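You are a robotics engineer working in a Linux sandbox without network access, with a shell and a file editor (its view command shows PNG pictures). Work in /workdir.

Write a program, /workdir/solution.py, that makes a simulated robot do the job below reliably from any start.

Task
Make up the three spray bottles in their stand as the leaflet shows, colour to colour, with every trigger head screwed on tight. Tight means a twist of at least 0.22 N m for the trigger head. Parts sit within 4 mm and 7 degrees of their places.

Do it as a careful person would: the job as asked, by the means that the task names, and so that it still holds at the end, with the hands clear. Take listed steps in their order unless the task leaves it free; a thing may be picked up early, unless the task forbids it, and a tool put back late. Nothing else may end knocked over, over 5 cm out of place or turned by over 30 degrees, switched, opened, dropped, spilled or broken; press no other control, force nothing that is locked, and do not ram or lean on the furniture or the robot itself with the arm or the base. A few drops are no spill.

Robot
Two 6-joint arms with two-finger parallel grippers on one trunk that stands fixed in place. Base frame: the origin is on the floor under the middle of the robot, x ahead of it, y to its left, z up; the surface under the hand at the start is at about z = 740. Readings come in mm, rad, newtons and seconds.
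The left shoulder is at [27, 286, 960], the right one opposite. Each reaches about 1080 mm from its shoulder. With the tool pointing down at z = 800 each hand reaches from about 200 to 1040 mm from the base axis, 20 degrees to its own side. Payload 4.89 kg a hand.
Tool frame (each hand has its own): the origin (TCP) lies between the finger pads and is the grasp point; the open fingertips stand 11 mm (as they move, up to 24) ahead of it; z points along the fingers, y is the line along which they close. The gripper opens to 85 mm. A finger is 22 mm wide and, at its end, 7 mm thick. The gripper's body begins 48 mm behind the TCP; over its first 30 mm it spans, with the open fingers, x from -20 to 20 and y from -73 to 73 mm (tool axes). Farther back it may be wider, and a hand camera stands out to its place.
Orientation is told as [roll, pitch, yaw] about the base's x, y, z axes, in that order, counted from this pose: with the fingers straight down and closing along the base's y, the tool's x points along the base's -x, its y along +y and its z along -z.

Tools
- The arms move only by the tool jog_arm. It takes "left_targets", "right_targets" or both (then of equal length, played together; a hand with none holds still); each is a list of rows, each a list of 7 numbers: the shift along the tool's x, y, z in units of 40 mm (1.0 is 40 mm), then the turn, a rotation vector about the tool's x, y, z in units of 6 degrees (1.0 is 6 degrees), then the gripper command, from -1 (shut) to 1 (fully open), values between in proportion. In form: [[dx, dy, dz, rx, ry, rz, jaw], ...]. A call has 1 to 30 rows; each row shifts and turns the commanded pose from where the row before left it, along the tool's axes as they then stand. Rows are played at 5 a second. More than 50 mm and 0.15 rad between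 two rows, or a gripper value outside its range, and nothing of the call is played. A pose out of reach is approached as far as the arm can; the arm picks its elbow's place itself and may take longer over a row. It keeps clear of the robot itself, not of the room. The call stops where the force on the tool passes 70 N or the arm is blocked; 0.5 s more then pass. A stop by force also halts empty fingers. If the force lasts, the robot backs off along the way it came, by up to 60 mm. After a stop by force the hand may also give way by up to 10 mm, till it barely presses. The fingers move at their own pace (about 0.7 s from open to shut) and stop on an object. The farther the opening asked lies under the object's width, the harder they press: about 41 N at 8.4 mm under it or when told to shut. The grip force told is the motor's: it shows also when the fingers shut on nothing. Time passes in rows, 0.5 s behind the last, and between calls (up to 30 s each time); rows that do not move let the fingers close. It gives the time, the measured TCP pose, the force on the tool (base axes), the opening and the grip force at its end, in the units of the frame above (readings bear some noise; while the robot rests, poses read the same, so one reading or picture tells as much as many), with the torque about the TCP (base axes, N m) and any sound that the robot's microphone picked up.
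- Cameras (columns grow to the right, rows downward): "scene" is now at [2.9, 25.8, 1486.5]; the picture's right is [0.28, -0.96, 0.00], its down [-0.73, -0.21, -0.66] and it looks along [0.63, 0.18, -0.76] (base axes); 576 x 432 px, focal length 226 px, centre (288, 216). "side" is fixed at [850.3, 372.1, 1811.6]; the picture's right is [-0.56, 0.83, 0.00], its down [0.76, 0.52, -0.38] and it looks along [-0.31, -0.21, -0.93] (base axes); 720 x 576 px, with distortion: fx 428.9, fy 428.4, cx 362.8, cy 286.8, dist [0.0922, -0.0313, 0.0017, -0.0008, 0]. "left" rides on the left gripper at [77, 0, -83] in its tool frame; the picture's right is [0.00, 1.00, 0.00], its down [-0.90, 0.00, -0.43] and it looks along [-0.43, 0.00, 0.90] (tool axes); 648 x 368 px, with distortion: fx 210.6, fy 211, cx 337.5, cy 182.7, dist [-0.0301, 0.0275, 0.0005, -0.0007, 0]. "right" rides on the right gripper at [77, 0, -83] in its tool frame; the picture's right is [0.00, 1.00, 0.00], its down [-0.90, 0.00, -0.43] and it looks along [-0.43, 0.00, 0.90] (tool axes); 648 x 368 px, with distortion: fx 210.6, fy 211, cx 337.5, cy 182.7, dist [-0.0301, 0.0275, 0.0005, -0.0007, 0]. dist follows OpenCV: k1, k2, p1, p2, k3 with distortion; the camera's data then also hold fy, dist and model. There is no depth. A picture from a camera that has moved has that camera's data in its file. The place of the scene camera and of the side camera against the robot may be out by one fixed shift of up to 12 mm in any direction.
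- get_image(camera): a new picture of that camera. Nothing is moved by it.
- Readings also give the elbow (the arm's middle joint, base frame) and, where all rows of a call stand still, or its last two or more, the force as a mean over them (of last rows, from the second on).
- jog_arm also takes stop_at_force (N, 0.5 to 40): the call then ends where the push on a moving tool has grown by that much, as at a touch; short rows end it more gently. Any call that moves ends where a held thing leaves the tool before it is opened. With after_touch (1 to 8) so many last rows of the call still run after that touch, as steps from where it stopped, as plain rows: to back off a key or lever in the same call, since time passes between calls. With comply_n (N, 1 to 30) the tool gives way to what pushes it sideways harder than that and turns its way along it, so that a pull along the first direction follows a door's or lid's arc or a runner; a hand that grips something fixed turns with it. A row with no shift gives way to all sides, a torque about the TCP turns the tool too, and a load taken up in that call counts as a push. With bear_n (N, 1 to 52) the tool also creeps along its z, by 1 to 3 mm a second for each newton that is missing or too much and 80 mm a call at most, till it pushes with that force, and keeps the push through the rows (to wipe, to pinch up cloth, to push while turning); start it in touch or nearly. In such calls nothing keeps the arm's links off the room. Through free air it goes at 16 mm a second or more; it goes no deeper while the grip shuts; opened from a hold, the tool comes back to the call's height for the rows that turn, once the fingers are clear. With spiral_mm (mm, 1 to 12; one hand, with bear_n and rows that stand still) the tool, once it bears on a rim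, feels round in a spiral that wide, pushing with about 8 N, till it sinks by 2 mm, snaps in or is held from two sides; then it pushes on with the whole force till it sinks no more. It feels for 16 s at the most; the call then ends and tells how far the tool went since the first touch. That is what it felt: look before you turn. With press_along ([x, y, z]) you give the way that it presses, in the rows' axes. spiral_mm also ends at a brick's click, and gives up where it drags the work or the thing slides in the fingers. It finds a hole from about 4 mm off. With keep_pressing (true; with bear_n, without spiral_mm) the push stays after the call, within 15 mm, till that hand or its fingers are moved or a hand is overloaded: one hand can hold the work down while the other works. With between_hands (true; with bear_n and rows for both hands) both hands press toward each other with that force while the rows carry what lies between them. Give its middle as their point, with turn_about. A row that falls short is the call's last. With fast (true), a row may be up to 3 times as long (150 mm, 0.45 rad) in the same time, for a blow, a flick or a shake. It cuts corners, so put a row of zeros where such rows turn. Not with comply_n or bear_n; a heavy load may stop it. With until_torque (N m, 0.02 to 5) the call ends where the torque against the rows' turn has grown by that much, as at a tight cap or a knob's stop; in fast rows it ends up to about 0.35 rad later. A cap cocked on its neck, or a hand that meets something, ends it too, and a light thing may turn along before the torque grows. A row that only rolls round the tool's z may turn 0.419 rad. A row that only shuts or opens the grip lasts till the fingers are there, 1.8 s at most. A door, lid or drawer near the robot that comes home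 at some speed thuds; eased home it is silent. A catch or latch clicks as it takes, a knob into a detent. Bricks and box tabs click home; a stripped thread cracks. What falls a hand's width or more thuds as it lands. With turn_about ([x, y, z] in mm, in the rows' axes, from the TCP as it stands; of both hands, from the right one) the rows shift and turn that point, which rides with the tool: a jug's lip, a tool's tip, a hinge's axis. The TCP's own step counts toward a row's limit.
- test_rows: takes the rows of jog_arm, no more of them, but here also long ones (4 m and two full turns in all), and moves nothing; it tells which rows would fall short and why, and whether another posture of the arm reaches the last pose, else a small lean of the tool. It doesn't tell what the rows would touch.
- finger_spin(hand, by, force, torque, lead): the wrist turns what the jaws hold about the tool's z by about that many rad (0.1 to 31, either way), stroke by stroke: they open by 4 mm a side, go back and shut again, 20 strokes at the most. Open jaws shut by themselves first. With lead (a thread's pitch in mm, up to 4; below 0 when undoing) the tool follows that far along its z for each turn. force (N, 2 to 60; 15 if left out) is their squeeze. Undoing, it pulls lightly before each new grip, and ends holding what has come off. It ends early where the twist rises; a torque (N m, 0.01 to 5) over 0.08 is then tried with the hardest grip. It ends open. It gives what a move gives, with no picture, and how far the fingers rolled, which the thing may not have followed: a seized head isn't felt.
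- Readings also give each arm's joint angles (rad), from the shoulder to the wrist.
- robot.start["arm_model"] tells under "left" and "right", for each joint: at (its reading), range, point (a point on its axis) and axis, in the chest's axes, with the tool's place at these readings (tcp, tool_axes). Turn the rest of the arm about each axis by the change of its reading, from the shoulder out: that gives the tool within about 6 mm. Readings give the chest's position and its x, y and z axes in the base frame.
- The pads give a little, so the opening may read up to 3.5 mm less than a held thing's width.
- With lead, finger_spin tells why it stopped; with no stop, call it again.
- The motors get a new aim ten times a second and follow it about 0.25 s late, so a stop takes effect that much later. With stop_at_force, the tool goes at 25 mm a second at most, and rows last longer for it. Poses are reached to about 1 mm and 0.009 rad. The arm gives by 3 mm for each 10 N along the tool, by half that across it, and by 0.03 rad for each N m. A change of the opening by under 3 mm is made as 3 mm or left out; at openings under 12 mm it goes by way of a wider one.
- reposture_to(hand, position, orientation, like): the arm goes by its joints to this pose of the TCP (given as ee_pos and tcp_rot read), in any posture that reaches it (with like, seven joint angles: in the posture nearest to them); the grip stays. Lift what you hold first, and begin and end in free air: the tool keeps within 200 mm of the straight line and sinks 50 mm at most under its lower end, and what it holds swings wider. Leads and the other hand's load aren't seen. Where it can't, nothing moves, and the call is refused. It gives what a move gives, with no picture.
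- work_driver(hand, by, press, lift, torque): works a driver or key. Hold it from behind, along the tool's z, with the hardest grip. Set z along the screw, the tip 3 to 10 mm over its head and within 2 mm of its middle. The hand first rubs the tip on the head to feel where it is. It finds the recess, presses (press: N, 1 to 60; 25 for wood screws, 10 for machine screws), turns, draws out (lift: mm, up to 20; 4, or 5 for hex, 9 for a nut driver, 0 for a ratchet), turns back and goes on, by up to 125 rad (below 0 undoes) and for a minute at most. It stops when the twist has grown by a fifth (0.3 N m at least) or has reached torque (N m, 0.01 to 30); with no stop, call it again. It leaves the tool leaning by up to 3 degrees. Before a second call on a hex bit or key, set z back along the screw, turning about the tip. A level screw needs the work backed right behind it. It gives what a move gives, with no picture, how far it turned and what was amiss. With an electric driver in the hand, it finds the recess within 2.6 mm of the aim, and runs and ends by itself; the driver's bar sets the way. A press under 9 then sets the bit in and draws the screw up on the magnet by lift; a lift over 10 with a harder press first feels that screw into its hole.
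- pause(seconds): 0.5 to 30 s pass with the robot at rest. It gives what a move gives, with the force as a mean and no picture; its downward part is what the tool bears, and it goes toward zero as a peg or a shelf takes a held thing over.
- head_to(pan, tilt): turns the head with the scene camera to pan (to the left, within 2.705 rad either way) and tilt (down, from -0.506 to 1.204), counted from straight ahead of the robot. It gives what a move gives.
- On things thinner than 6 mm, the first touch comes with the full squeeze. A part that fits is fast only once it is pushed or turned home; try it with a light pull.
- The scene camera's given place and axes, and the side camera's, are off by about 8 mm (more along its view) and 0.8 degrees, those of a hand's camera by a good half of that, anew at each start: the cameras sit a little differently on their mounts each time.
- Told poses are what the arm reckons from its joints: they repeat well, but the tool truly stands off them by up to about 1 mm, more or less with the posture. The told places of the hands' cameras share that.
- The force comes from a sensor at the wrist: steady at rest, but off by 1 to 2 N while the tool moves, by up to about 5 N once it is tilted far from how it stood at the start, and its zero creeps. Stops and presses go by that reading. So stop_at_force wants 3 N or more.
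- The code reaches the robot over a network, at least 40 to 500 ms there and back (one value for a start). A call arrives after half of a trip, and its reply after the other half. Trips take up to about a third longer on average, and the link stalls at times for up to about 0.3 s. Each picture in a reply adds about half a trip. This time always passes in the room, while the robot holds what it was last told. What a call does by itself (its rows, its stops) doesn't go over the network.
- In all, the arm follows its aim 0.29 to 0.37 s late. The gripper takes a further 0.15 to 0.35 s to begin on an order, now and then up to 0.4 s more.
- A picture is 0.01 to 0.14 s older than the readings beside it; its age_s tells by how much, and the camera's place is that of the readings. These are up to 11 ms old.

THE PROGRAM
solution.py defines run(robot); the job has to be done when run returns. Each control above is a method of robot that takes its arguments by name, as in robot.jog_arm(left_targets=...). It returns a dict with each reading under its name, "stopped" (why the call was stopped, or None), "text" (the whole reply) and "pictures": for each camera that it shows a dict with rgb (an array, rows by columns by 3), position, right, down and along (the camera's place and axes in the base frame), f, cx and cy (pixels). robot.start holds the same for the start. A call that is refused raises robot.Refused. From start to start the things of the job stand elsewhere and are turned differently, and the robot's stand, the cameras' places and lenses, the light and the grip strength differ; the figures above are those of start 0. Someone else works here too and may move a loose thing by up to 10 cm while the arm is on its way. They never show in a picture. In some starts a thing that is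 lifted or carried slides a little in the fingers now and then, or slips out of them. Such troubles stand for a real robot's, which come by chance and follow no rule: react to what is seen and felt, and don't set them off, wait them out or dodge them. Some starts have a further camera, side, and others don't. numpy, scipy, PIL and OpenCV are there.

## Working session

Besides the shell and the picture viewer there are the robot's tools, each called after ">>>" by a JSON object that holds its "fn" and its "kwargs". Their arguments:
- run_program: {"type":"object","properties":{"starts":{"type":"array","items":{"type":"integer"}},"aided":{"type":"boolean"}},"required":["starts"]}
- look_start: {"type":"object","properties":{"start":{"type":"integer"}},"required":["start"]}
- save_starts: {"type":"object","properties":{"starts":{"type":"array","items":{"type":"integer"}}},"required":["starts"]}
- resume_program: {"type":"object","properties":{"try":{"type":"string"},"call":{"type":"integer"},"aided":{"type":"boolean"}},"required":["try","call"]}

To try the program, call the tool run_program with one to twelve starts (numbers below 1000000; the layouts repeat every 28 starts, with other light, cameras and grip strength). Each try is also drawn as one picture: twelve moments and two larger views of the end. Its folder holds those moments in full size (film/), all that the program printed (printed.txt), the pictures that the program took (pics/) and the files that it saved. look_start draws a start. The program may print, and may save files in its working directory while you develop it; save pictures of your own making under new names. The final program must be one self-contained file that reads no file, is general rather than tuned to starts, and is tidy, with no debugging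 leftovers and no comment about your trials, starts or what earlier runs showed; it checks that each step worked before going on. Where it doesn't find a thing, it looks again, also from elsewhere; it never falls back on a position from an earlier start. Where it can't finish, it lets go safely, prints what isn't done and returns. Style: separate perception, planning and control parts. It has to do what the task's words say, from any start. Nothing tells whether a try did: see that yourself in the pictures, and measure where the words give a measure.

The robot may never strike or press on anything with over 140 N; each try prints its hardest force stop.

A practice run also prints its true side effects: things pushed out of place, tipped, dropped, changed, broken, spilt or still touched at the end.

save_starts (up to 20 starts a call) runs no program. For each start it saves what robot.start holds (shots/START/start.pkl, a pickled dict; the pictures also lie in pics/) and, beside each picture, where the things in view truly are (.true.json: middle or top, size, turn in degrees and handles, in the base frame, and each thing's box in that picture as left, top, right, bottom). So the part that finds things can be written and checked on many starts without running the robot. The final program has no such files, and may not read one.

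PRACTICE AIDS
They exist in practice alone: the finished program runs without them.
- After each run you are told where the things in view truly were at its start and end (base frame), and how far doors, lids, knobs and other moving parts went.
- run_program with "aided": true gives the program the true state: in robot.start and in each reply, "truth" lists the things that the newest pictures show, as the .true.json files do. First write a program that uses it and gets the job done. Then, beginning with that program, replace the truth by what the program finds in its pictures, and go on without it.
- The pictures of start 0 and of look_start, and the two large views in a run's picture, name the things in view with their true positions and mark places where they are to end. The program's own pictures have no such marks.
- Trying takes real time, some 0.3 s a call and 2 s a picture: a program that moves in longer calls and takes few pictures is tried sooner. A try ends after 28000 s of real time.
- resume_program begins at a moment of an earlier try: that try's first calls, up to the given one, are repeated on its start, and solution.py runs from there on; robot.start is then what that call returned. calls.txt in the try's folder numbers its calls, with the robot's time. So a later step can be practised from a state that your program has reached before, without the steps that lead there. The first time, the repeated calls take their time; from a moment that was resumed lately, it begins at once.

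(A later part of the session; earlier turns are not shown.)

>>> {"fn": "run_program", "kwargs": {"starts": [2,4,6,8,9,11,13,16,18,20,23,26], "aided": true}}

```text
start 2: the program ran to its end; ended at 81 s after 51 calls; force stops 0; side effects: none; picture: runs/011_start2/film.png
truly, at the start (base frame, mm): bottle stand middle [448.0, 60.0, 763.0], turned -92.0 degrees; washroom refill bottle middle [435.0, 405.0, 834.0], turned -90.0 degrees; warning collar middle [255.0, 171.0, 745.0], turned 74.0 degrees; dip tube middle [322.0, -315.0, 835.0], turned -86.0 degrees; glass refill bottle middle [564.0, 263.0, 834.0], turned -89.0 degrees; warning collar middle [331.0, 135.0, 745.0], turned 170.0 degrees; dip tube middle [417.0, -307.0, 835.0], turned -86.0 degrees; counter refill bottle middle [390.0, 633.0, 762.0], turned -162.0 degrees; warning collar middle [332.0, 201.0, 745.0], turned 168.0 degrees; dip tube middle [511.0, -300.0, 835.0], turned -86.0 degrees; trigger head middle [583.0, -337.0, 762.0], turned -83.0 degrees; trigger head middle [240.0, -249.0, 760.0], turned -176.0 degrees; trigger head middle [451.0, -223.0, 782.0], turned 3.0 degrees; cistern block box middle [560.0, -435.0, 781.0], turned -86.0 degrees; trigger board middle [412.0, -248.0, 764.0], turned -86.0 degrees; spray leaflet middle [746.0, 49.0, 873.0], turned -102.0 degrees
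truly, at the end (base frame, mm): bottle stand middle [448.0, 60.0, 763.0], turned -92.0 degrees; washroom refill bottle middle [435.0, 405.0, 834.0], turned -90.0 degrees; warning collar middle [255.0, 171.0, 745.0], turned 74.0 degrees; dip tube middle [322.0, -315.0, 835.0], turned -86.0 degrees; glass refill bottle middle [564.0, 263.0, 834.0], turned -89.0 degrees; warning collar middle [331.0, 135.0, 745.0], turned 170.0 degrees; dip tube middle [417.0, -307.0, 835.0], turned -86.0 degrees; counter refill bottle middle [390.0, 633.0, 762.0], turned -162.0 degrees; warning collar middle [332.0, 201.0, 745.0], turned 168.0 degrees; dip tube middle [511.0, -300.0, 835.0], turned -86.0 degrees; trigger head middle [583.0, -337.0, 762.0], turned -83.0 degrees; trigger head middle [240.0, -249.0, 760.0], turned -176.0 degrees; trigger head middle [451.0, -223.0, 782.0], turned 3.0 degrees; spray leaflet middle [746.0, 49.0, 873.0], turned -102.0 degrees; trigger board middle [412.0, -248.0, 764.0], turned -86.0 degrees; bathroom cleaner ticket middle [486.0, 768.0, 771.0], turned -90.0 degrees
truly, parts that move: yellow display tray front wall turns from 90 (shut) to 0 (open) degrees: 0 at the start, 0 to 0 on the way, 0 at the end; yellow display tray left front ear turns from 90 (shut) to 0 (open) degrees: 0 at the start, 0 to 0 on the way, 0 at the end; yellow display tray left inner wall turns from 90 (shut) to 0 (open) degrees: 0 at the start, 0 to 0 on the way, 0 at the end

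start 4: the program ran to its end; ended at 90 s after 51 calls; force stops 0; side effects: none; picture: runs/011_start4/film.png
truly, at the start (base frame, mm): bottle stand middle [511.0, 39.0, 763.0], turned -46.0 degrees; washroom refill bottle middle [535.0, 405.0, 834.0], turned -90.0 degrees; warning collar middle [651.0, 250.0, 751.0], turned -178.0 degrees; dip tube middle [440.0, -300.0, 835.0], turned -90.0 degrees; glass refill bottle middle [758.0, 318.0, 826.0], turned 113.0 degrees; warning collar middle [631.0, 469.0, 751.0], turned 32.0 degrees; dip tube middle [535.0, -300.0, 835.0], turned -90.0 degrees; counter refill bottle middle [338.0, 576.0, 772.0], turned 17.0 degrees; warning collar middle [438.0, 235.0, 745.0], turned 169.0 degrees; dip tube middle [630.0, -300.0, 835.0], turned -90.0 degrees; trigger head middle [729.0, -328.0, 759.0], turned 46.0 degrees; trigger head middle [385.0, -169.0, 762.0], turned -169.0 degrees; trigger head middle [535.0, -194.0, 782.0], turned 180.0 degrees; cistern block box middle [660.0, -435.0, 781.0], turned -86.0 degrees; cistern block box middle [750.0, -430.0, 781.0], turned -96.0 degrees; yellow display tray left inner wall middle [705.0, -531.0, 741.0], turned to 0.0 degrees (shut 90.0, open 0.0)
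truly, at the end (base frame, mm): bottle stand middle [511.0, 39.0, 763.0], turned -46.0 degrees; washroom refill bottle middle [535.0, 405.0, 834.0], turned -90.0 degrees; warning collar middle [651.0, 250.0, 751.0], turned -178.0 degrees; dip tube middle [440.0, -300.0, 835.0], turned -90.0 degrees; glass refill bottle middle [758.0, 318.0, 826.0], turned 113.0 degrees; warning collar middle [631.0, 469.0, 751.0], turned 32.0 degrees; dip tube middle [535.0, -300.0, 835.0], turned -90.0 degrees; counter refill bottle middle [338.0, 576.0, 772.0], turned 17.0 degrees; warning collar middle [438.0, 235.0, 745.0], turned 169.0 degrees; dip tube middle [630.0, -300.0, 835.0], turned -90.0 degrees; trigger head middle [729.0, -328.0, 759.0], turned 46.0 degrees; trigger head middle [385.0, -169.0, 762.0], turned -169.0 degrees; trigger head middle [535.0, -194.0, 782.0], turned 180.0 degrees; trigger board middle [535.0, -240.0, 764.0], turned -90.0 degrees; spray leaflet middle [828.0, 23.0, 873.0], turned -86.0 degrees; cistern block box middle [660.0, -435.0, 781.0], turned -86.0 degrees
truly, parts that move: yellow display tray left inner wall turns from 90 (shut) to 0 (open) degrees: 0 at the start, 0 to 0 on the way, 0 at the end; yellow display tray front wall turns from 90 (shut) to 0 (open) degrees: 0 at the start, 0 to 0 on the way, 0 at the end; yellow display tray left front ear turns from 90 (shut) to 0 (open) degrees: 0 at the start, 0 to 0 on the way, 0 at the end

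start 6: the program ran to its end; ended at 79 s after 51 calls; force stops 0; side effects: none; picture: runs/011_start6/film.png
truly, at the start (base frame, mm): bottle stand middle [541.0, 118.0, 763.0], turned 100.0 degrees; washroom refill bottle middle [485.0, 455.0, 834.0], turned -90.0 degrees; warning collar middle [407.0, 197.0, 745.0], turned 175.0 degrees; dip tube middle [379.0, -272.0, 835.0], turned -94.0 degrees; glass refill bottle middle [808.0, 482.0, 826.0], turned -159.0 degrees; warning collar middle [429.0, 538.0, 745.0], turned 104.0 degrees; dip tube middle [474.0, -279.0, 835.0], turned -94.0 degrees; counter refill bottle middle [316.0, 265.0, 826.0], turned -79.0 degrees; warning collar middle [525.0, 536.0, 745.0], turned -43.0 degrees; dip tube middle [569.0, -286.0, 835.0], turned -94.0 degrees; trigger head middle [301.0, 19.0, 757.0], turned 163.0 degrees; trigger head middle [673.0, -258.0, 757.0], turned 116.0 degrees; trigger head middle [482.0, -173.0, 782.0], turned 176.0 degrees; cistern block box middle [610.0, -385.0, 781.0], turned -86.0 degrees; cistern block box middle [700.0, -380.0, 781.0], turned -96.0 degrees; yellow display tray left inner wall middle [655.0, -481.0, 741.0], turned to 0.0 degrees (shut 90.0, open 0.0)
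truly, at the end (base frame, mm): bottle stand middle [541.0, 118.0, 763.0], turned 100.0 degrees; washroom refill bottle middle [485.0, 455.0, 834.0], turned -90.0 degrees; warning collar middle [407.0, 197.0, 745.0], turned 175.0 degrees; dip tube middle [379.0, -272.0, 835.0], turned -94.0 degrees; glass refill bottle middle [808.0, 482.0, 826.0], turned -159.0 degrees; warning collar middle [429.0, 538.0, 745.0], turned 104.0 degrees; dip tube middle [474.0, -279.0, 835.0], turned -94.0 degrees; counter refill bottle middle [316.0, 265.0, 826.0], turned -79.0 degrees; warning collar middle [525.0, 536.0, 745.0], turned -43.0 degrees; dip tube middle [569.0, -286.0, 835.0], turned -94.0 degrees; trigger head middle [301.0, 19.0, 757.0], turned 163.0 degrees; trigger head middle [673.0, -258.0, 757.0], turned 116.0 degrees; trigger head middle [482.0, -173.0, 782.0], turned 176.0 degrees; trigger board middle [478.0, -219.0, 764.0], turned -94.0 degrees; cistern block box middle [610.0, -385.0, 781.0], turned -86.0 degrees; cistern block box middle [700.0, -380.0, 781.0], turned -96.0 degrees
truly, parts that move: yellow display tray left inner wall turns from 90 (shut) to 0 (open) degrees: 0 at the start, 0 to 0 on the way, 0 at the end; yellow display tray front wall turns from 90 (shut) to 0 (open) degrees: 0 at the start, 0 to 0 on the way, 0 at the end; yellow display tray right front ear turns from 90 (shut) to 0 (open) degrees: 0 at the start, 0 to 0 on the way, 0 at the end; yellow display tray left front ear turns from 90 (shut) to 0 (open) degrees: 0 at the start, 0 to 0 on the way, 0 at the end

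start 8: the program ran to its end; ended at 92 s after 51 calls; force stops 0; side effects: none; picture: runs/011_start8/film.png
truly, at the start (base frame, mm): bottle stand middle [549.0, 249.0, 763.0], turned -93.0 degrees; washroom refill bottle middle [458.0, 542.0, 834.0], turned -180.0 degrees; warning collar middle [714.0, 613.0, 745.0], turned -135.0 degrees; dip tube middle [390.0, -100.0, 835.0], turned -90.0 degrees; glass refill bottle middle [587.0, 787.0, 765.0], turned 162.0 degrees; warning collar middle [430.0, 324.0, 745.0], turned 147.0 degrees; dip tube middle [485.0, -100.0, 835.0], turned -90.0 degrees; counter refill bottle middle [326.0, 426.0, 826.0], turned 10.0 degrees; warning collar middle [338.0, 321.0, 745.0], turned 86.0 degrees; dip tube middle [580.0, -100.0, 835.0], turned -90.0 degrees; trigger head middle [429.0, -152.0, 762.0], turned -93.0 degrees; trigger head middle [326.0, 128.0, 757.0], turned 159.0 degrees; trigger head middle [511.0, -53.0, 765.0], turned -29.0 degrees; cistern block box middle [610.0, -235.0, 781.0], turned -86.0 degrees; cistern block box middle [700.0, -230.0, 781.0], turned -96.0 degrees; trigger board middle [485.0, -40.0, 764.0], turned -90.0 degrees
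truly, at the end (base frame, mm): bottle stand middle [549.0, 249.0, 763.0], turned -93.0 degrees; washroom refill bottle middle [458.0, 542.0, 834.0], turned -180.0 degrees; warning collar middle [714.0, 613.0, 745.0], turned -135.0 degrees; dip tube middle [390.0, -100.0, 835.0], turned -90.0 degrees; glass refill bottle middle [587.0, 787.0, 765.0], turned 162.0 degrees; warning collar middle [430.0, 324.0, 745.0], turned 147.0 degrees; dip tube middle [485.0, -100.0, 835.0], turned -90.0 degrees; counter refill bottle middle [326.0, 426.0, 826.0], turned 10.0 degrees; warning collar middle [338.0, 321.0, 745.0], turned 86.0 degrees; dip tube middle [580.0, -100.0, 835.0], turned -90.0 degrees; trigger head middle [429.0, -152.0, 762.0], turned -93.0 degrees; trigger head middle [326.0, 128.0, 757.0], turned 159.0 degrees; trigger head middle [511.0, -53.0, 765.0], turned -29.0 degrees; cistern block box middle [610.0, -235.0, 781.0], turned -86.0 degrees; cistern block box middle [700.0, -230.0, 781.0], turned -96.0 degrees; trigger board middle [485.0, -40.0, 764.0], turned -90.0 degrees
truly, parts that move: yellow display tray right front ear turns from 90 (shut) to 0 (open) degrees: 0 at the start, 0 to 0 on the way, 0 at the end; yellow display tray left front ear turns from 90 (shut) to 0 (open) degrees: 0 at the start, 0 to 0 on the way, 0 at the end; yellow display tray front wall turns from 90 (shut) to 0 (open) degrees: 0 at the start, 0 to 0 on the way, 0 at the end; yellow display tray left inner wall turns from 90 (shut) to 0 (open) degrees: 0 at the start, 0 to 0 on the way, 0 at the end; yellow display tray left back ear turns from 90 (shut) to 0 (open) degrees: 0 at the start, 0 to 0 on the way, 0 at the end; yellow display tray left outer wall turns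 from 90 (shut) to 0 (open) degrees: 0 at the start, 0 to 0 on the way, 0 at the end

start 9: the program ran to its end; ended at 89 s after 51 calls; force stops 0; side effects: none; picture: runs/011_start9/film.png
truly, at the start (base frame, mm): bottle stand middle [641.0, 158.0, 763.0], turned -91.0 degrees; washroom refill bottle middle [535.0, 419.0, 834.0], turned -141.0 degrees; warning collar middle [419.0, 195.0, 745.0], turned 174.0 degrees; dip tube middle [465.0, -207.0, 835.0], turned -86.0 degrees; glass refill bottle middle [455.0, 585.0, 826.0], turned -17.0 degrees; warning collar middle [522.0, 144.0, 745.0], turned -92.0 degrees; dip tube middle [560.0, -200.0, 835.0], turned -86.0 degrees; counter refill bottle middle [665.0, 674.0, 762.0], turned 146.0 degrees; warning collar middle [654.0, 432.0, 753.0], turned 8.0 degrees; dip tube middle [655.0, -193.0, 835.0], turned -86.0 degrees; trigger head middle [647.0, -87.0, 782.0], turned -176.0 degrees; trigger head middle [742.0, -183.0, 760.0], turned 4.0 degrees; trigger head middle [553.0, -94.0, 782.0], turned -176.0 degrees; cistern block box middle [710.0, -335.0, 781.0], turned -86.0 degrees; cistern block box middle [800.0, -330.0, 781.0], turned -96.0 degrees; trigger board middle [556.0, -140.0, 764.0], turned -86.0 degrees
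truly, at the end (base frame, mm): bottle stand middle [641.0, 158.0, 763.0], turned -91.0 degrees; washroom refill bottle middle [535.0, 419.0, 834.0], turned -141.0 degrees; warning collar middle [419.0, 195.0, 745.0], turned 174.0 degrees; dip tube middle [465.0, -207.0, 835.0], turned -86.0 degrees; glass refill bottle middle [455.0, 585.0, 826.0], turned -17.0 degrees; warning collar middle [522.0, 144.0, 745.0], turned -92.0 degrees; dip tube middle [560.0, -200.0, 835.0], turned -86.0 degrees; counter refill bottle middle [665.0, 674.0, 762.0], turned 146.0 degrees; warning collar middle [654.0, 432.0, 753.0], turned 8.0 degrees; dip tube middle [655.0, -193.0, 835.0], turned -86.0 degrees; trigger head middle [647.0, -87.0, 782.0], turned -176.0 degrees; trigger head middle [742.0, -183.0, 760.0], turned 4.0 degrees; trigger head middle [553.0, -94.0, 782.0], turned -176.0 degrees; trigger board middle [556.0, -140.0, 764.0], turned -86.0 degrees; cistern block box middle [710.0, -335.0, 781.0], turned -86.0 degrees; cistern block box middle [800.0, -330.0, 781.0], turned -96.0 degrees
truly, parts that move: yellow display tray left front ear turns from 90 (shut) to 0 (open) degrees: 0 at the start, 0 to 0 on the way, 0 at the end; yellow display tray left inner wall turns from 90 (shut) to 0 (open) degrees: 0 at the start, 0 to 0 on the way, 0 at the end

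start 11: the program ran to its end; ended at 91 s after 51 calls; force stops 0; side effects: none; picture: runs/011_start11/film.png
truly, at the start (base frame, mm): bottle stand middle [525.0, 111.0, 763.0], turned -93.0 degrees; washroom refill bottle middle [485.0, 455.0, 834.0], turned -90.0 degrees; warning collar middle [360.0, 304.0, 752.0], turned 163.0 degrees; dip tube middle [406.0, -287.0, 835.0], turned -93.0 degrees; glass refill bottle middle [616.0, 195.0, 826.0], turned 91.0 degrees; warning collar middle [587.0, 322.0, 753.0], turned -164.0 degrees; dip tube middle [501.0, -292.0, 835.0], turned -93.0 degrees; counter refill bottle middle [584.0, 640.0, 772.0], turned -154.0 degrees; warning collar middle [347.0, 377.0, 753.0], turned 106.0 degrees; dip tube middle [596.0, -298.0, 835.0], turned -93.0 degrees; trigger head middle [318.0, -314.0, 760.0], turned 174.0 degrees; trigger head middle [402.0, 170.0, 757.0], turned 45.0 degrees; trigger head middle [460.0, -226.0, 765.0], turned 0.0 degrees; cistern block box middle [610.0, -385.0, 781.0], turned -86.0 degrees; spray leaflet middle [767.0, 116.0, 873.0], turned -94.0 degrees; cistern block box middle [700.0, -380.0, 781.0], turned -96.0 degrees
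truly, at the end (base frame, mm): bottle stand middle [525.0, 111.0, 763.0], turned -93.0 degrees; washroom refill bottle middle [485.0, 455.0, 834.0], turned -90.0 degrees; warning collar middle [360.0, 304.0, 752.0], turned 163.0 degrees; dip tube middle [406.0, -287.0, 835.0], turned -93.0 degrees; glass refill bottle middle [616.0, 195.0, 826.0], turned 91.0 degrees; warning collar middle [587.0, 322.0, 753.0], turned -164.0 degrees; dip tube middle [501.0, -292.0, 835.0], turned -93.0 degrees; counter refill bottle middle [584.0, 640.0, 772.0], turned -154.0 degrees; warning collar middle [347.0, 377.0, 753.0], turned 106.0 degrees; dip tube middle [596.0, -298.0, 835.0], turned -93.0 degrees; trigger head middle [318.0, -314.0, 760.0], turned 174.0 degrees; trigger head middle [402.0, 170.0, 757.0], turned 45.0 degrees; trigger head middle [460.0, -226.0, 765.0], turned 0.0 degrees; trigger board middle [504.0, -232.0, 764.0], turned -93.0 degrees; cistern block box middle [610.0, -385.0, 781.0], turned -86.0 degrees; spray leaflet middle [767.0, 116.0, 873.0], turned -94.0 degrees
truly, parts that move: yellow display tray front wall turns from 90 (shut) to 0 (open) degrees: 0 at the start, 0 to 0 on the way, 0 at the end; yellow display tray right front ear turns from 90 (shut) to 0 (open) degrees: 0 at the start, 0 to 0 on the way, 0 at the end; yellow display tray left front ear turns from 90 (shut) to 0 (open) degrees: 0 at the start, 0 to 0 on the way, 0 at the end; yellow display tray left inner wall turns from 90 (shut) to 0 (open) degrees: 0 at the start, 0 to 0 on the way, 0 at the end

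start 13: the program ran to its end; ended at 78 s after 51 calls; force stops 0; side effects: none; picture: runs/011_start13/film.png
truly, at the start (base frame, mm): bottle stand middle [448.0, 158.0, 763.0], turned -90.0 degrees; washroom refill bottle middle [422.0, 505.0, 834.0], turned -84.0 degrees; warning collar middle [325.0, 33.0, 745.0], turned 113.0 degrees; dip tube middle [335.0, -211.0, 835.0], turned -87.0 degrees; glass refill bottle middle [627.0, 519.0, 826.0], turned 78.0 degrees; warning collar middle [552.0, 352.0, 750.0], turned -32.0 degrees; dip tube middle [430.0, -205.0, 835.0], turned -87.0 degrees; counter refill bottle middle [310.0, 223.0, 826.0], turned 117.0 degrees; warning collar middle [313.0, 566.0, 750.0], turned 156.0 degrees; dip tube middle [525.0, -200.0, 835.0], turned -87.0 degrees; trigger head middle [351.0, -293.0, 757.0], turned 93.0 degrees; trigger head middle [272.0, -125.0, 762.0], turned 28.0 degrees; trigger head middle [424.0, -99.0, 782.0], turned -177.0 degrees; cistern block box middle [560.0, -335.0, 781.0], turned -86.0 degrees; cistern block box middle [650.0, -330.0, 781.0], turned -96.0 degrees; yellow display tray left inner wall middle [605.0, -431.0, 741.0], turned to 0.0 degrees (shut 90.0, open 0.0)
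truly, at the end (base frame, mm): bottle stand middle [448.0, 158.0, 763.0], turned -90.0 degrees; washroom refill bottle middle [422.0, 505.0, 834.0], turned -84.0 degrees; warning collar middle [325.0, 33.0, 745.0], turned 113.0 degrees; dip tube middle [335.0, -211.0, 835.0], turned -87.0 degrees; glass refill bottle middle [627.0, 519.0, 826.0], turned 78.0 degrees; warning collar middle [552.0, 352.0, 750.0], turned -32.0 degrees; dip tube middle [430.0, -205.0, 835.0], turned -87.0 degrees; counter refill bottle middle [310.0, 223.0, 826.0], turned 117.0 degrees; warning collar middle [313.0, 566.0, 750.0], turned 156.0 degrees; dip tube middle [525.0, -200.0, 835.0], turned -87.0 degrees; trigger head middle [351.0, -293.0, 757.0], turned 93.0 degrees; trigger head middle [272.0, -125.0, 762.0], turned 28.0 degrees; trigger head middle [424.0, -99.0, 782.0], turned -177.0 degrees; cistern block box middle [650.0, -330.0, 781.0], turned -96.0 degrees; cistern block box middle [560.0, -335.0, 781.0], turned -86.0 degrees; trigger board middle [427.0, -146.0, 764.0], turned -87.0 degrees
truly, parts that move: yellow display tray left inner wall turns from 90 (shut) to 0 (open) degrees: 0 at the start, 0 to 0 on the way, 0 at the end; yellow display tray front wall turns from 90 (shut) to 0 (open) degrees: 0 at the start, 0 to 0 on the way, 0 at the end; yellow display tray right front ear turns from 90 (shut) to 0 (open) degrees: 0 at the start, 0 to 0 on the way, 0 at the end; yellow display tray left front ear turns from 90 (shut) to 0 (open) degrees: 0 at the start, 0 to 0 on the way, 0 at the end; yellow display tray left back ear turns from 90 (shut) to 0 (open) degrees: 0 at the start, 0 to 0 on the way, 0 at the end

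start 16: the program ran to its end; ended at 85 s after 51 calls; force stops 0; side effects: none; picture: runs/011_start16/film.png
truly, at the start (base frame, mm): bottle stand middle [550.0, 102.0, 763.0], turned -89.0 degrees; washroom refill bottle middle [535.0, 455.0, 834.0], turned -90.0 degrees; warning collar middle [456.0, 280.0, 745.0], turned -69.0 degrees; dip tube middle [396.0, -247.0, 835.0], turned -93.0 degrees; glass refill bottle middle [379.0, 237.0, 826.0], turned -62.0 degrees; warning collar middle [596.0, 555.0, 745.0], turned -130.0 degrees; dip tube middle [491.0, -251.0, 835.0], turned -93.0 degrees; counter refill bottle middle [659.0, 271.0, 826.0], turned 107.0 degrees; warning collar middle [690.0, 407.0, 752.0], turned 102.0 degrees; dip tube middle [586.0, -256.0, 835.0], turned -93.0 degrees; trigger head middle [342.0, -329.0, 757.0], turned -102.0 degrees; trigger head middle [531.0, -305.0, 762.0], turned -93.0 degrees; trigger head middle [496.0, -145.0, 782.0], turned 177.0 degrees; cistern block box middle [660.0, -385.0, 781.0], turned -86.0 degrees; trigger board middle [494.0, -192.0, 764.0], turned -93.0 degrees; cistern block box middle [750.0, -380.0, 781.0], turned -96.0 degrees
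truly, at the end (base frame, mm): bottle stand middle [550.0, 102.0, 763.0], turned -89.0 degrees; washroom refill bottle middle [535.0, 455.0, 834.0], turned -90.0 degrees; warning collar middle [456.0, 280.0, 745.0], turned -69.0 degrees; dip tube middle [396.0, -247.0, 835.0], turned -93.0 degrees; glass refill bottle middle [379.0, 237.0, 826.0], turned -62.0 degrees; warning collar middle [596.0, 555.0, 745.0], turned -130.0 degrees; dip tube middle [491.0, -251.0, 835.0], turned -93.0 degrees; counter refill bottle middle [659.0, 271.0, 826.0], turned 107.0 degrees; warning collar middle [690.0, 407.0, 752.0], turned 102.0 degrees; dip tube middle [586.0, -256.0, 835.0], turned -93.0 degrees; trigger head middle [342.0, -329.0, 757.0], turned -102.0 degrees; trigger head middle [531.0, -305.0, 762.0], turned -93.0 degrees; trigger head middle [496.0, -145.0, 782.0], turned 177.0 degrees; trigger board middle [494.0, -192.0, 764.0], turned -93.0 degrees; cistern block box middle [660.0, -385.0, 781.0], turned -86.0 degrees; spray leaflet middle [837.0, 83.0, 873.0], turned -81.0 degrees
truly, parts that move: yellow display tray front wall turns from 90 (shut) to 0 (open) degrees: 0 at the start, 0 to 0 on the way, 0 at the end; yellow display tray left front ear turns from 90 (shut) to 0 (open) degrees: 0 at the start, 0 to 0 on the way, 0 at the end; yellow display tray left inner wall turns from 90 (shut) to 0 (open) degrees: 0 at the start, 0 to 0 on the way, 0 at the end

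start 18: the program ran to its end; ended at 71 s after 51 calls; force stops 0; side effects: none; picture: runs/011_start18/film.png
truly, at the start (base frame, mm): bottle stand middle [484.0, 121.0, 763.0], turned -97.0 degrees; washroom refill bottle middle [435.0, 455.0, 834.0], turned -90.0 degrees; warning collar middle [263.0, 558.0, 745.0], turned -47.0 degrees; dip tube middle [325.0, -249.0, 835.0], turned -91.0 degrees; glass refill bottle middle [300.0, 242.0, 826.0], turned 144.0 degrees; warning collar middle [273.0, 469.0, 751.0], turned -81.0 degrees; dip tube middle [420.0, -250.0, 835.0], turned -91.0 degrees; counter refill bottle middle [277.0, 137.0, 826.0], turned 51.0 degrees; warning collar middle [303.0, 386.0, 753.0], turned 23.0 degrees; dip tube middle [515.0, -251.0, 835.0], turned -91.0 degrees; trigger head middle [400.0, -326.0, 760.0], turned -31.0 degrees; trigger head middle [318.0, -98.0, 764.0], turned -22.0 degrees; trigger head middle [466.0, -202.0, 765.0], turned -180.0 degrees; cistern block box middle [560.0, -385.0, 781.0], turned -86.0 degrees; spray leaflet middle [758.0, 118.0, 873.0], turned -83.0 degrees; cistern block box middle [650.0, -380.0, 781.0], turned -96.0 degrees
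truly, at the end (base frame, mm): bottle stand middle [484.0, 121.0, 763.0], turned -97.0 degrees; washroom refill bottle middle [435.0, 455.0, 834.0], turned -90.0 degrees; warning collar middle [263.0, 558.0, 745.0], turned -47.0 degrees; dip tube middle [325.0, -249.0, 835.0], turned -91.0 degrees; glass refill bottle middle [300.0, 242.0, 826.0], turned 144.0 degrees; warning collar middle [273.0, 469.0, 751.0], turned -81.0 degrees; dip tube middle [420.0, -250.0, 835.0], turned -91.0 degrees; counter refill bottle middle [277.0, 137.0, 826.0], turned 51.0 degrees; warning collar middle [303.0, 386.0, 753.0], turned 23.0 degrees; dip tube middle [515.0, -251.0, 835.0], turned -91.0 degrees; trigger head middle [400.0, -326.0, 760.0], turned -31.0 degrees; trigger head middle [318.0, -98.0, 764.0], turned -22.0 degrees; trigger head middle [466.0, -202.0, 765.0], turned -180.0 degrees; trigger board middle [421.0, -190.0, 764.0], turned -91.0 degrees; spray leaflet middle [758.0, 118.0, 873.0], turned -83.0 degrees; cistern block box middle [650.0, -380.0, 781.0], turned -96.0 degrees
truly, parts that move: yellow display tray front wall turns from 90 (shut) to 0 (open) degrees: 0 at the start, 0 to 0 on the way, 0 at the end; yellow display tray right front ear turns from 90 (shut) to 0 (open) degrees: 0 at the start, 0 to 0 on the way, 0 at the end; yellow display tray left front ear turns from 90 (shut) to 0 (open) degrees: 0 at the start, 0 to 0 on the way, 0 at the end; yellow display tray left inner wall turns from 90 (shut) to 0 (open) degrees: 0 at the start, 0 to 0 on the way, 0 at the end

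start 20: the program ran to its end; ended at 95 s after 51 calls; force stops 0; side effects: none; picture: runs/011_start20/film.png
truly, at the start (base frame, mm): bottle stand middle [525.0, 264.0, 763.0], turned -82.0 degrees; washroom refill bottle middle [479.0, 602.0, 834.0], turned -91.0 degrees; warning collar middle [342.0, 332.0, 745.0], turned 154.0 degrees; dip tube middle [390.0, -100.0, 835.0], turned -90.0 degrees; glass refill bottle middle [788.0, 643.0, 762.0], turned -152.0 degrees; warning collar middle [560.0, 685.0, 745.0], turned 177.0 degrees; dip tube middle [485.0, -100.0, 835.0], turned -90.0 degrees; counter refill bottle middle [496.0, 784.0, 762.0], turned -178.0 degrees; warning collar middle [382.0, 247.0, 745.0], turned -157.0 degrees; dip tube middle [580.0, -100.0, 835.0], turned -90.0 degrees; trigger head middle [443.0, -166.0, 761.0], turned -101.0 degrees; trigger head middle [387.0, 118.0, 757.0], turned 15.0 degrees; trigger head middle [485.0, 6.0, 782.0], turned 180.0 degrees; cistern block box middle [610.0, -235.0, 781.0], turned -86.0 degrees; cistern block box middle [700.0, -230.0, 781.0], turned -96.0 degrees; trigger board middle [485.0, -40.0, 764.0], turned -90.0 degrees
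truly, at the end (base frame, mm): bottle stand middle [525.0, 264.0, 763.0], turned -82.0 degrees; washroom refill bottle middle [479.0, 602.0, 834.0], turned -91.0 degrees; warning collar middle [342.0, 332.0, 745.0], turned 154.0 degrees; dip tube middle [390.0, -100.0, 835.0], turned -90.0 degrees; glass refill bottle middle [788.0, 643.0, 762.0], turned -152.0 degrees; warning collar middle [560.0, 685.0, 745.0], turned 177.0 degrees; dip tube middle [485.0, -100.0, 835.0], turned -90.0 degrees; counter refill bottle middle [496.0, 784.0, 762.0], turned -178.0 degrees; warning collar middle [382.0, 247.0, 745.0], turned -157.0 degrees; dip tube middle [580.0, -100.0, 835.0], turned -90.0 degrees; trigger head middle [443.0, -166.0, 761.0], turned -101.0 degrees; trigger head middle [387.0, 118.0, 757.0], turned 15.0 degrees; trigger head middle [485.0, 6.0, 782.0], turned 180.0 degrees; cistern block box middle [610.0, -235.0, 781.0], turned -86.0 degrees; cistern block box middle [700.0, -230.0, 781.0], turned -96.0 degrees; trigger board middle [485.0, -40.0, 764.0], turned -90.0 degrees
truly, parts that move: yellow display tray right front ear turns from 90 (shut) to 0 (open) degrees: 0 at the start, 0 to 0 on the way, 0 at the end; yellow display tray left front ear turns from 90 (shut) to 0 (open) degrees: 0 at the start, 0 to 0 on the way, 0 at the end; yellow display tray front wall turns from 90 (shut) to 0 (open) degrees: 0 at the start, 0 to 0 on the way, 0 at the end; yellow display tray left inner wall turns from 90 (shut) to 0 (open) degrees: 0 at the start, 0 to 0 on the way, 0 at the end; yellow display tray left back ear turns from 90 (shut) to 0 (open) degrees: 0 at the start, 0 to 0 on the way, 0 at the end; yellow display tray left outer wall turns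 from 90 (shut) to 0 (open) degrees: 0 at the start, 0 to 0 on the way, 0 at the end

start 23: the program ran to its end; ended at 97 s after 51 calls; force stops 0; side effects: none; picture: runs/011_start23/film.png
truly, at the start (base frame, mm): bottle stand middle [643.0, 198.0, 763.0], turned -92.0 degrees; washroom refill bottle middle [584.0, 556.0, 834.0], turned -92.0 degrees; warning collar middle [484.0, 426.0, 753.0], turned -22.0 degrees; dip tube middle [529.0, -192.0, 835.0], turned -88.0 degrees; glass refill bottle middle [869.0, 545.0, 772.0], turned 84.0 degrees; warning collar middle [487.0, 250.0, 745.0], turned 111.0 degrees; dip tube middle [624.0, -189.0, 835.0], turned -88.0 degrees; counter refill bottle middle [494.0, 343.0, 826.0], turned -80.0 degrees; warning collar middle [703.0, 424.0, 753.0], turned -76.0 degrees; dip tube middle [719.0, -185.0, 835.0], turned -88.0 degrees; trigger head middle [738.0, -125.0, 764.0], turned -22.0 degrees; trigger head middle [500.0, 111.0, 757.0], turned 121.0 degrees; trigger head middle [620.0, -82.0, 782.0], turned -178.0 degrees; cistern block box middle [710.0, -285.0, 781.0], turned -86.0 degrees; spray leaflet middle [899.0, 255.0, 873.0], turned -77.0 degrees; cistern block box middle [800.0, -280.0, 781.0], turned -96.0 degrees
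truly, at the end (base frame, mm): bottle stand middle [643.0, 198.0, 763.0], turned -92.0 degrees; washroom refill bottle middle [584.0, 556.0, 834.0], turned -92.0 degrees; warning collar middle [484.0, 426.0, 753.0], turned -22.0 degrees; dip tube middle [529.0, -192.0, 835.0], turned -88.0 degrees; glass refill bottle middle [869.0, 545.0, 772.0], turned 84.0 degrees; warning collar middle [487.0, 250.0, 745.0], turned 111.0 degrees; dip tube middle [624.0, -189.0, 835.0], turned -88.0 degrees; counter refill bottle middle [494.0, 343.0, 826.0], turned -80.0 degrees; warning collar middle [703.0, 424.0, 753.0], turned -76.0 degrees; dip tube middle [719.0, -185.0, 835.0], turned -88.0 degrees; trigger head middle [738.0, -125.0, 764.0], turned -22.0 degrees; trigger head middle [500.0, 111.0, 757.0], turned 121.0 degrees; trigger head middle [620.0, -82.0, 782.0], turned -178.0 degrees; trigger board middle [622.0, -129.0, 764.0], turned -88.0 degrees; cistern block box middle [710.0, -285.0, 781.0], turned -86.0 degrees; cistern block box middle [800.0, -280.0, 781.0], turned -96.0 degrees
truly, parts that move: yellow display tray right front ear turns from 90 (shut) to 0 (open) degrees: 0 at the start, 0 to 0 on the way, 0 at the end; yellow display tray left front ear turns from 90 (shut) to 0 (open) degrees: 0 at the start, 0 to 0 on the way, 0 at the end; yellow display tray front wall turns from 90 (shut) to 0 (open) degrees: 0 at the start, 0 to 0 on the way, 0 at the end; yellow display tray left inner wall turns from 90 (shut) to 0 (open) degrees: 0 at the start, 0 to 0 on the way, 0 at the end

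start 26: the program ran to its end; ended at 82 s after 51 calls; force stops 0; side effects: none; picture: runs/011_start26/film.png
truly, at the start (base frame, mm): bottle stand middle [415.0, 70.0, 763.0], turned -110.0 degrees; washroom refill bottle middle [435.0, 405.0, 834.0], turned -90.0 degrees; warning collar middle [240.0, 319.0, 745.0], turned -63.0 degrees; dip tube middle [314.0, -319.0, 835.0], turned -96.0 degrees; glass refill bottle middle [758.0, 318.0, 826.0], turned 8.0 degrees; warning collar middle [665.0, 318.0, 745.0], turned -140.0 degrees; dip tube middle [408.0, -328.0, 835.0], turned -96.0 degrees; counter refill bottle middle [391.0, 280.0, 834.0], turned -171.0 degrees; warning collar middle [256.0, 456.0, 745.0], turned 157.0 degrees; dip tube middle [503.0, -337.0, 835.0], turned -96.0 degrees; trigger head middle [517.0, -198.0, 765.0], turned 84.0 degrees; trigger head middle [242.0, -217.0, 759.0], turned -176.0 degrees; trigger head middle [390.0, -248.0, 782.0], turned -166.0 degrees; spray leaflet middle [736.0, 43.0, 873.0], turned -87.0 degrees; cistern block box middle [560.0, -435.0, 781.0], turned -86.0 degrees; yellow display tray left front ear middle [511.0, -589.0, 741.0], turned to 0.0 degrees (shut 90.0, open 0.0)
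truly, at the end (base frame, mm): bottle stand middle [415.0, 70.0, 763.0], turned -110.0 degrees; washroom refill bottle middle [435.0, 405.0, 834.0], turned -90.0 degrees; warning collar middle [240.0, 319.0, 745.0], turned -63.0 degrees; dip tube middle [314.0, -319.0, 835.0], turned -96.0 degrees; glass refill bottle middle [758.0, 318.0, 826.0], turned 8.0 degrees; warning collar middle [665.0, 318.0, 745.0], turned -140.0 degrees; dip tube middle [408.0, -328.0, 835.0], turned -96.0 degrees; counter refill bottle middle [391.0, 280.0, 834.0], turned -171.0 degrees; warning collar middle [256.0, 456.0, 745.0], turned 157.0 degrees; dip tube middle [503.0, -337.0, 835.0], turned -96.0 degrees; trigger head middle [517.0, -198.0, 765.0], turned 84.0 degrees; trigger head middle [242.0, -217.0, 759.0], turned -176.0 degrees; trigger head middle [390.0, -248.0, 782.0], turned -166.0 degrees; spray leaflet middle [736.0, 43.0, 873.0], turned -87.0 degrees; trigger board middle [414.0, -268.0, 764.0], turned -96.0 degrees; bathroom cleaner ticket middle [486.0, 768.0, 771.0], turned -90.0 degrees
truly, parts that move: yellow display tray left front ear turns from 90 (shut) to 0 (open) degrees: 0 at the start, 0 to 0 on the way, 0 at the end; yellow display tray front wall turns from 90 (shut) to 0 (open) degrees: 0 at the start, 0 to 0 on the way, 0 at the end; yellow display tray left inner wall turns from 90 (shut) to 0 (open) degrees: 0 at the start, 0 to 0 on the way, 0 at the end
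```

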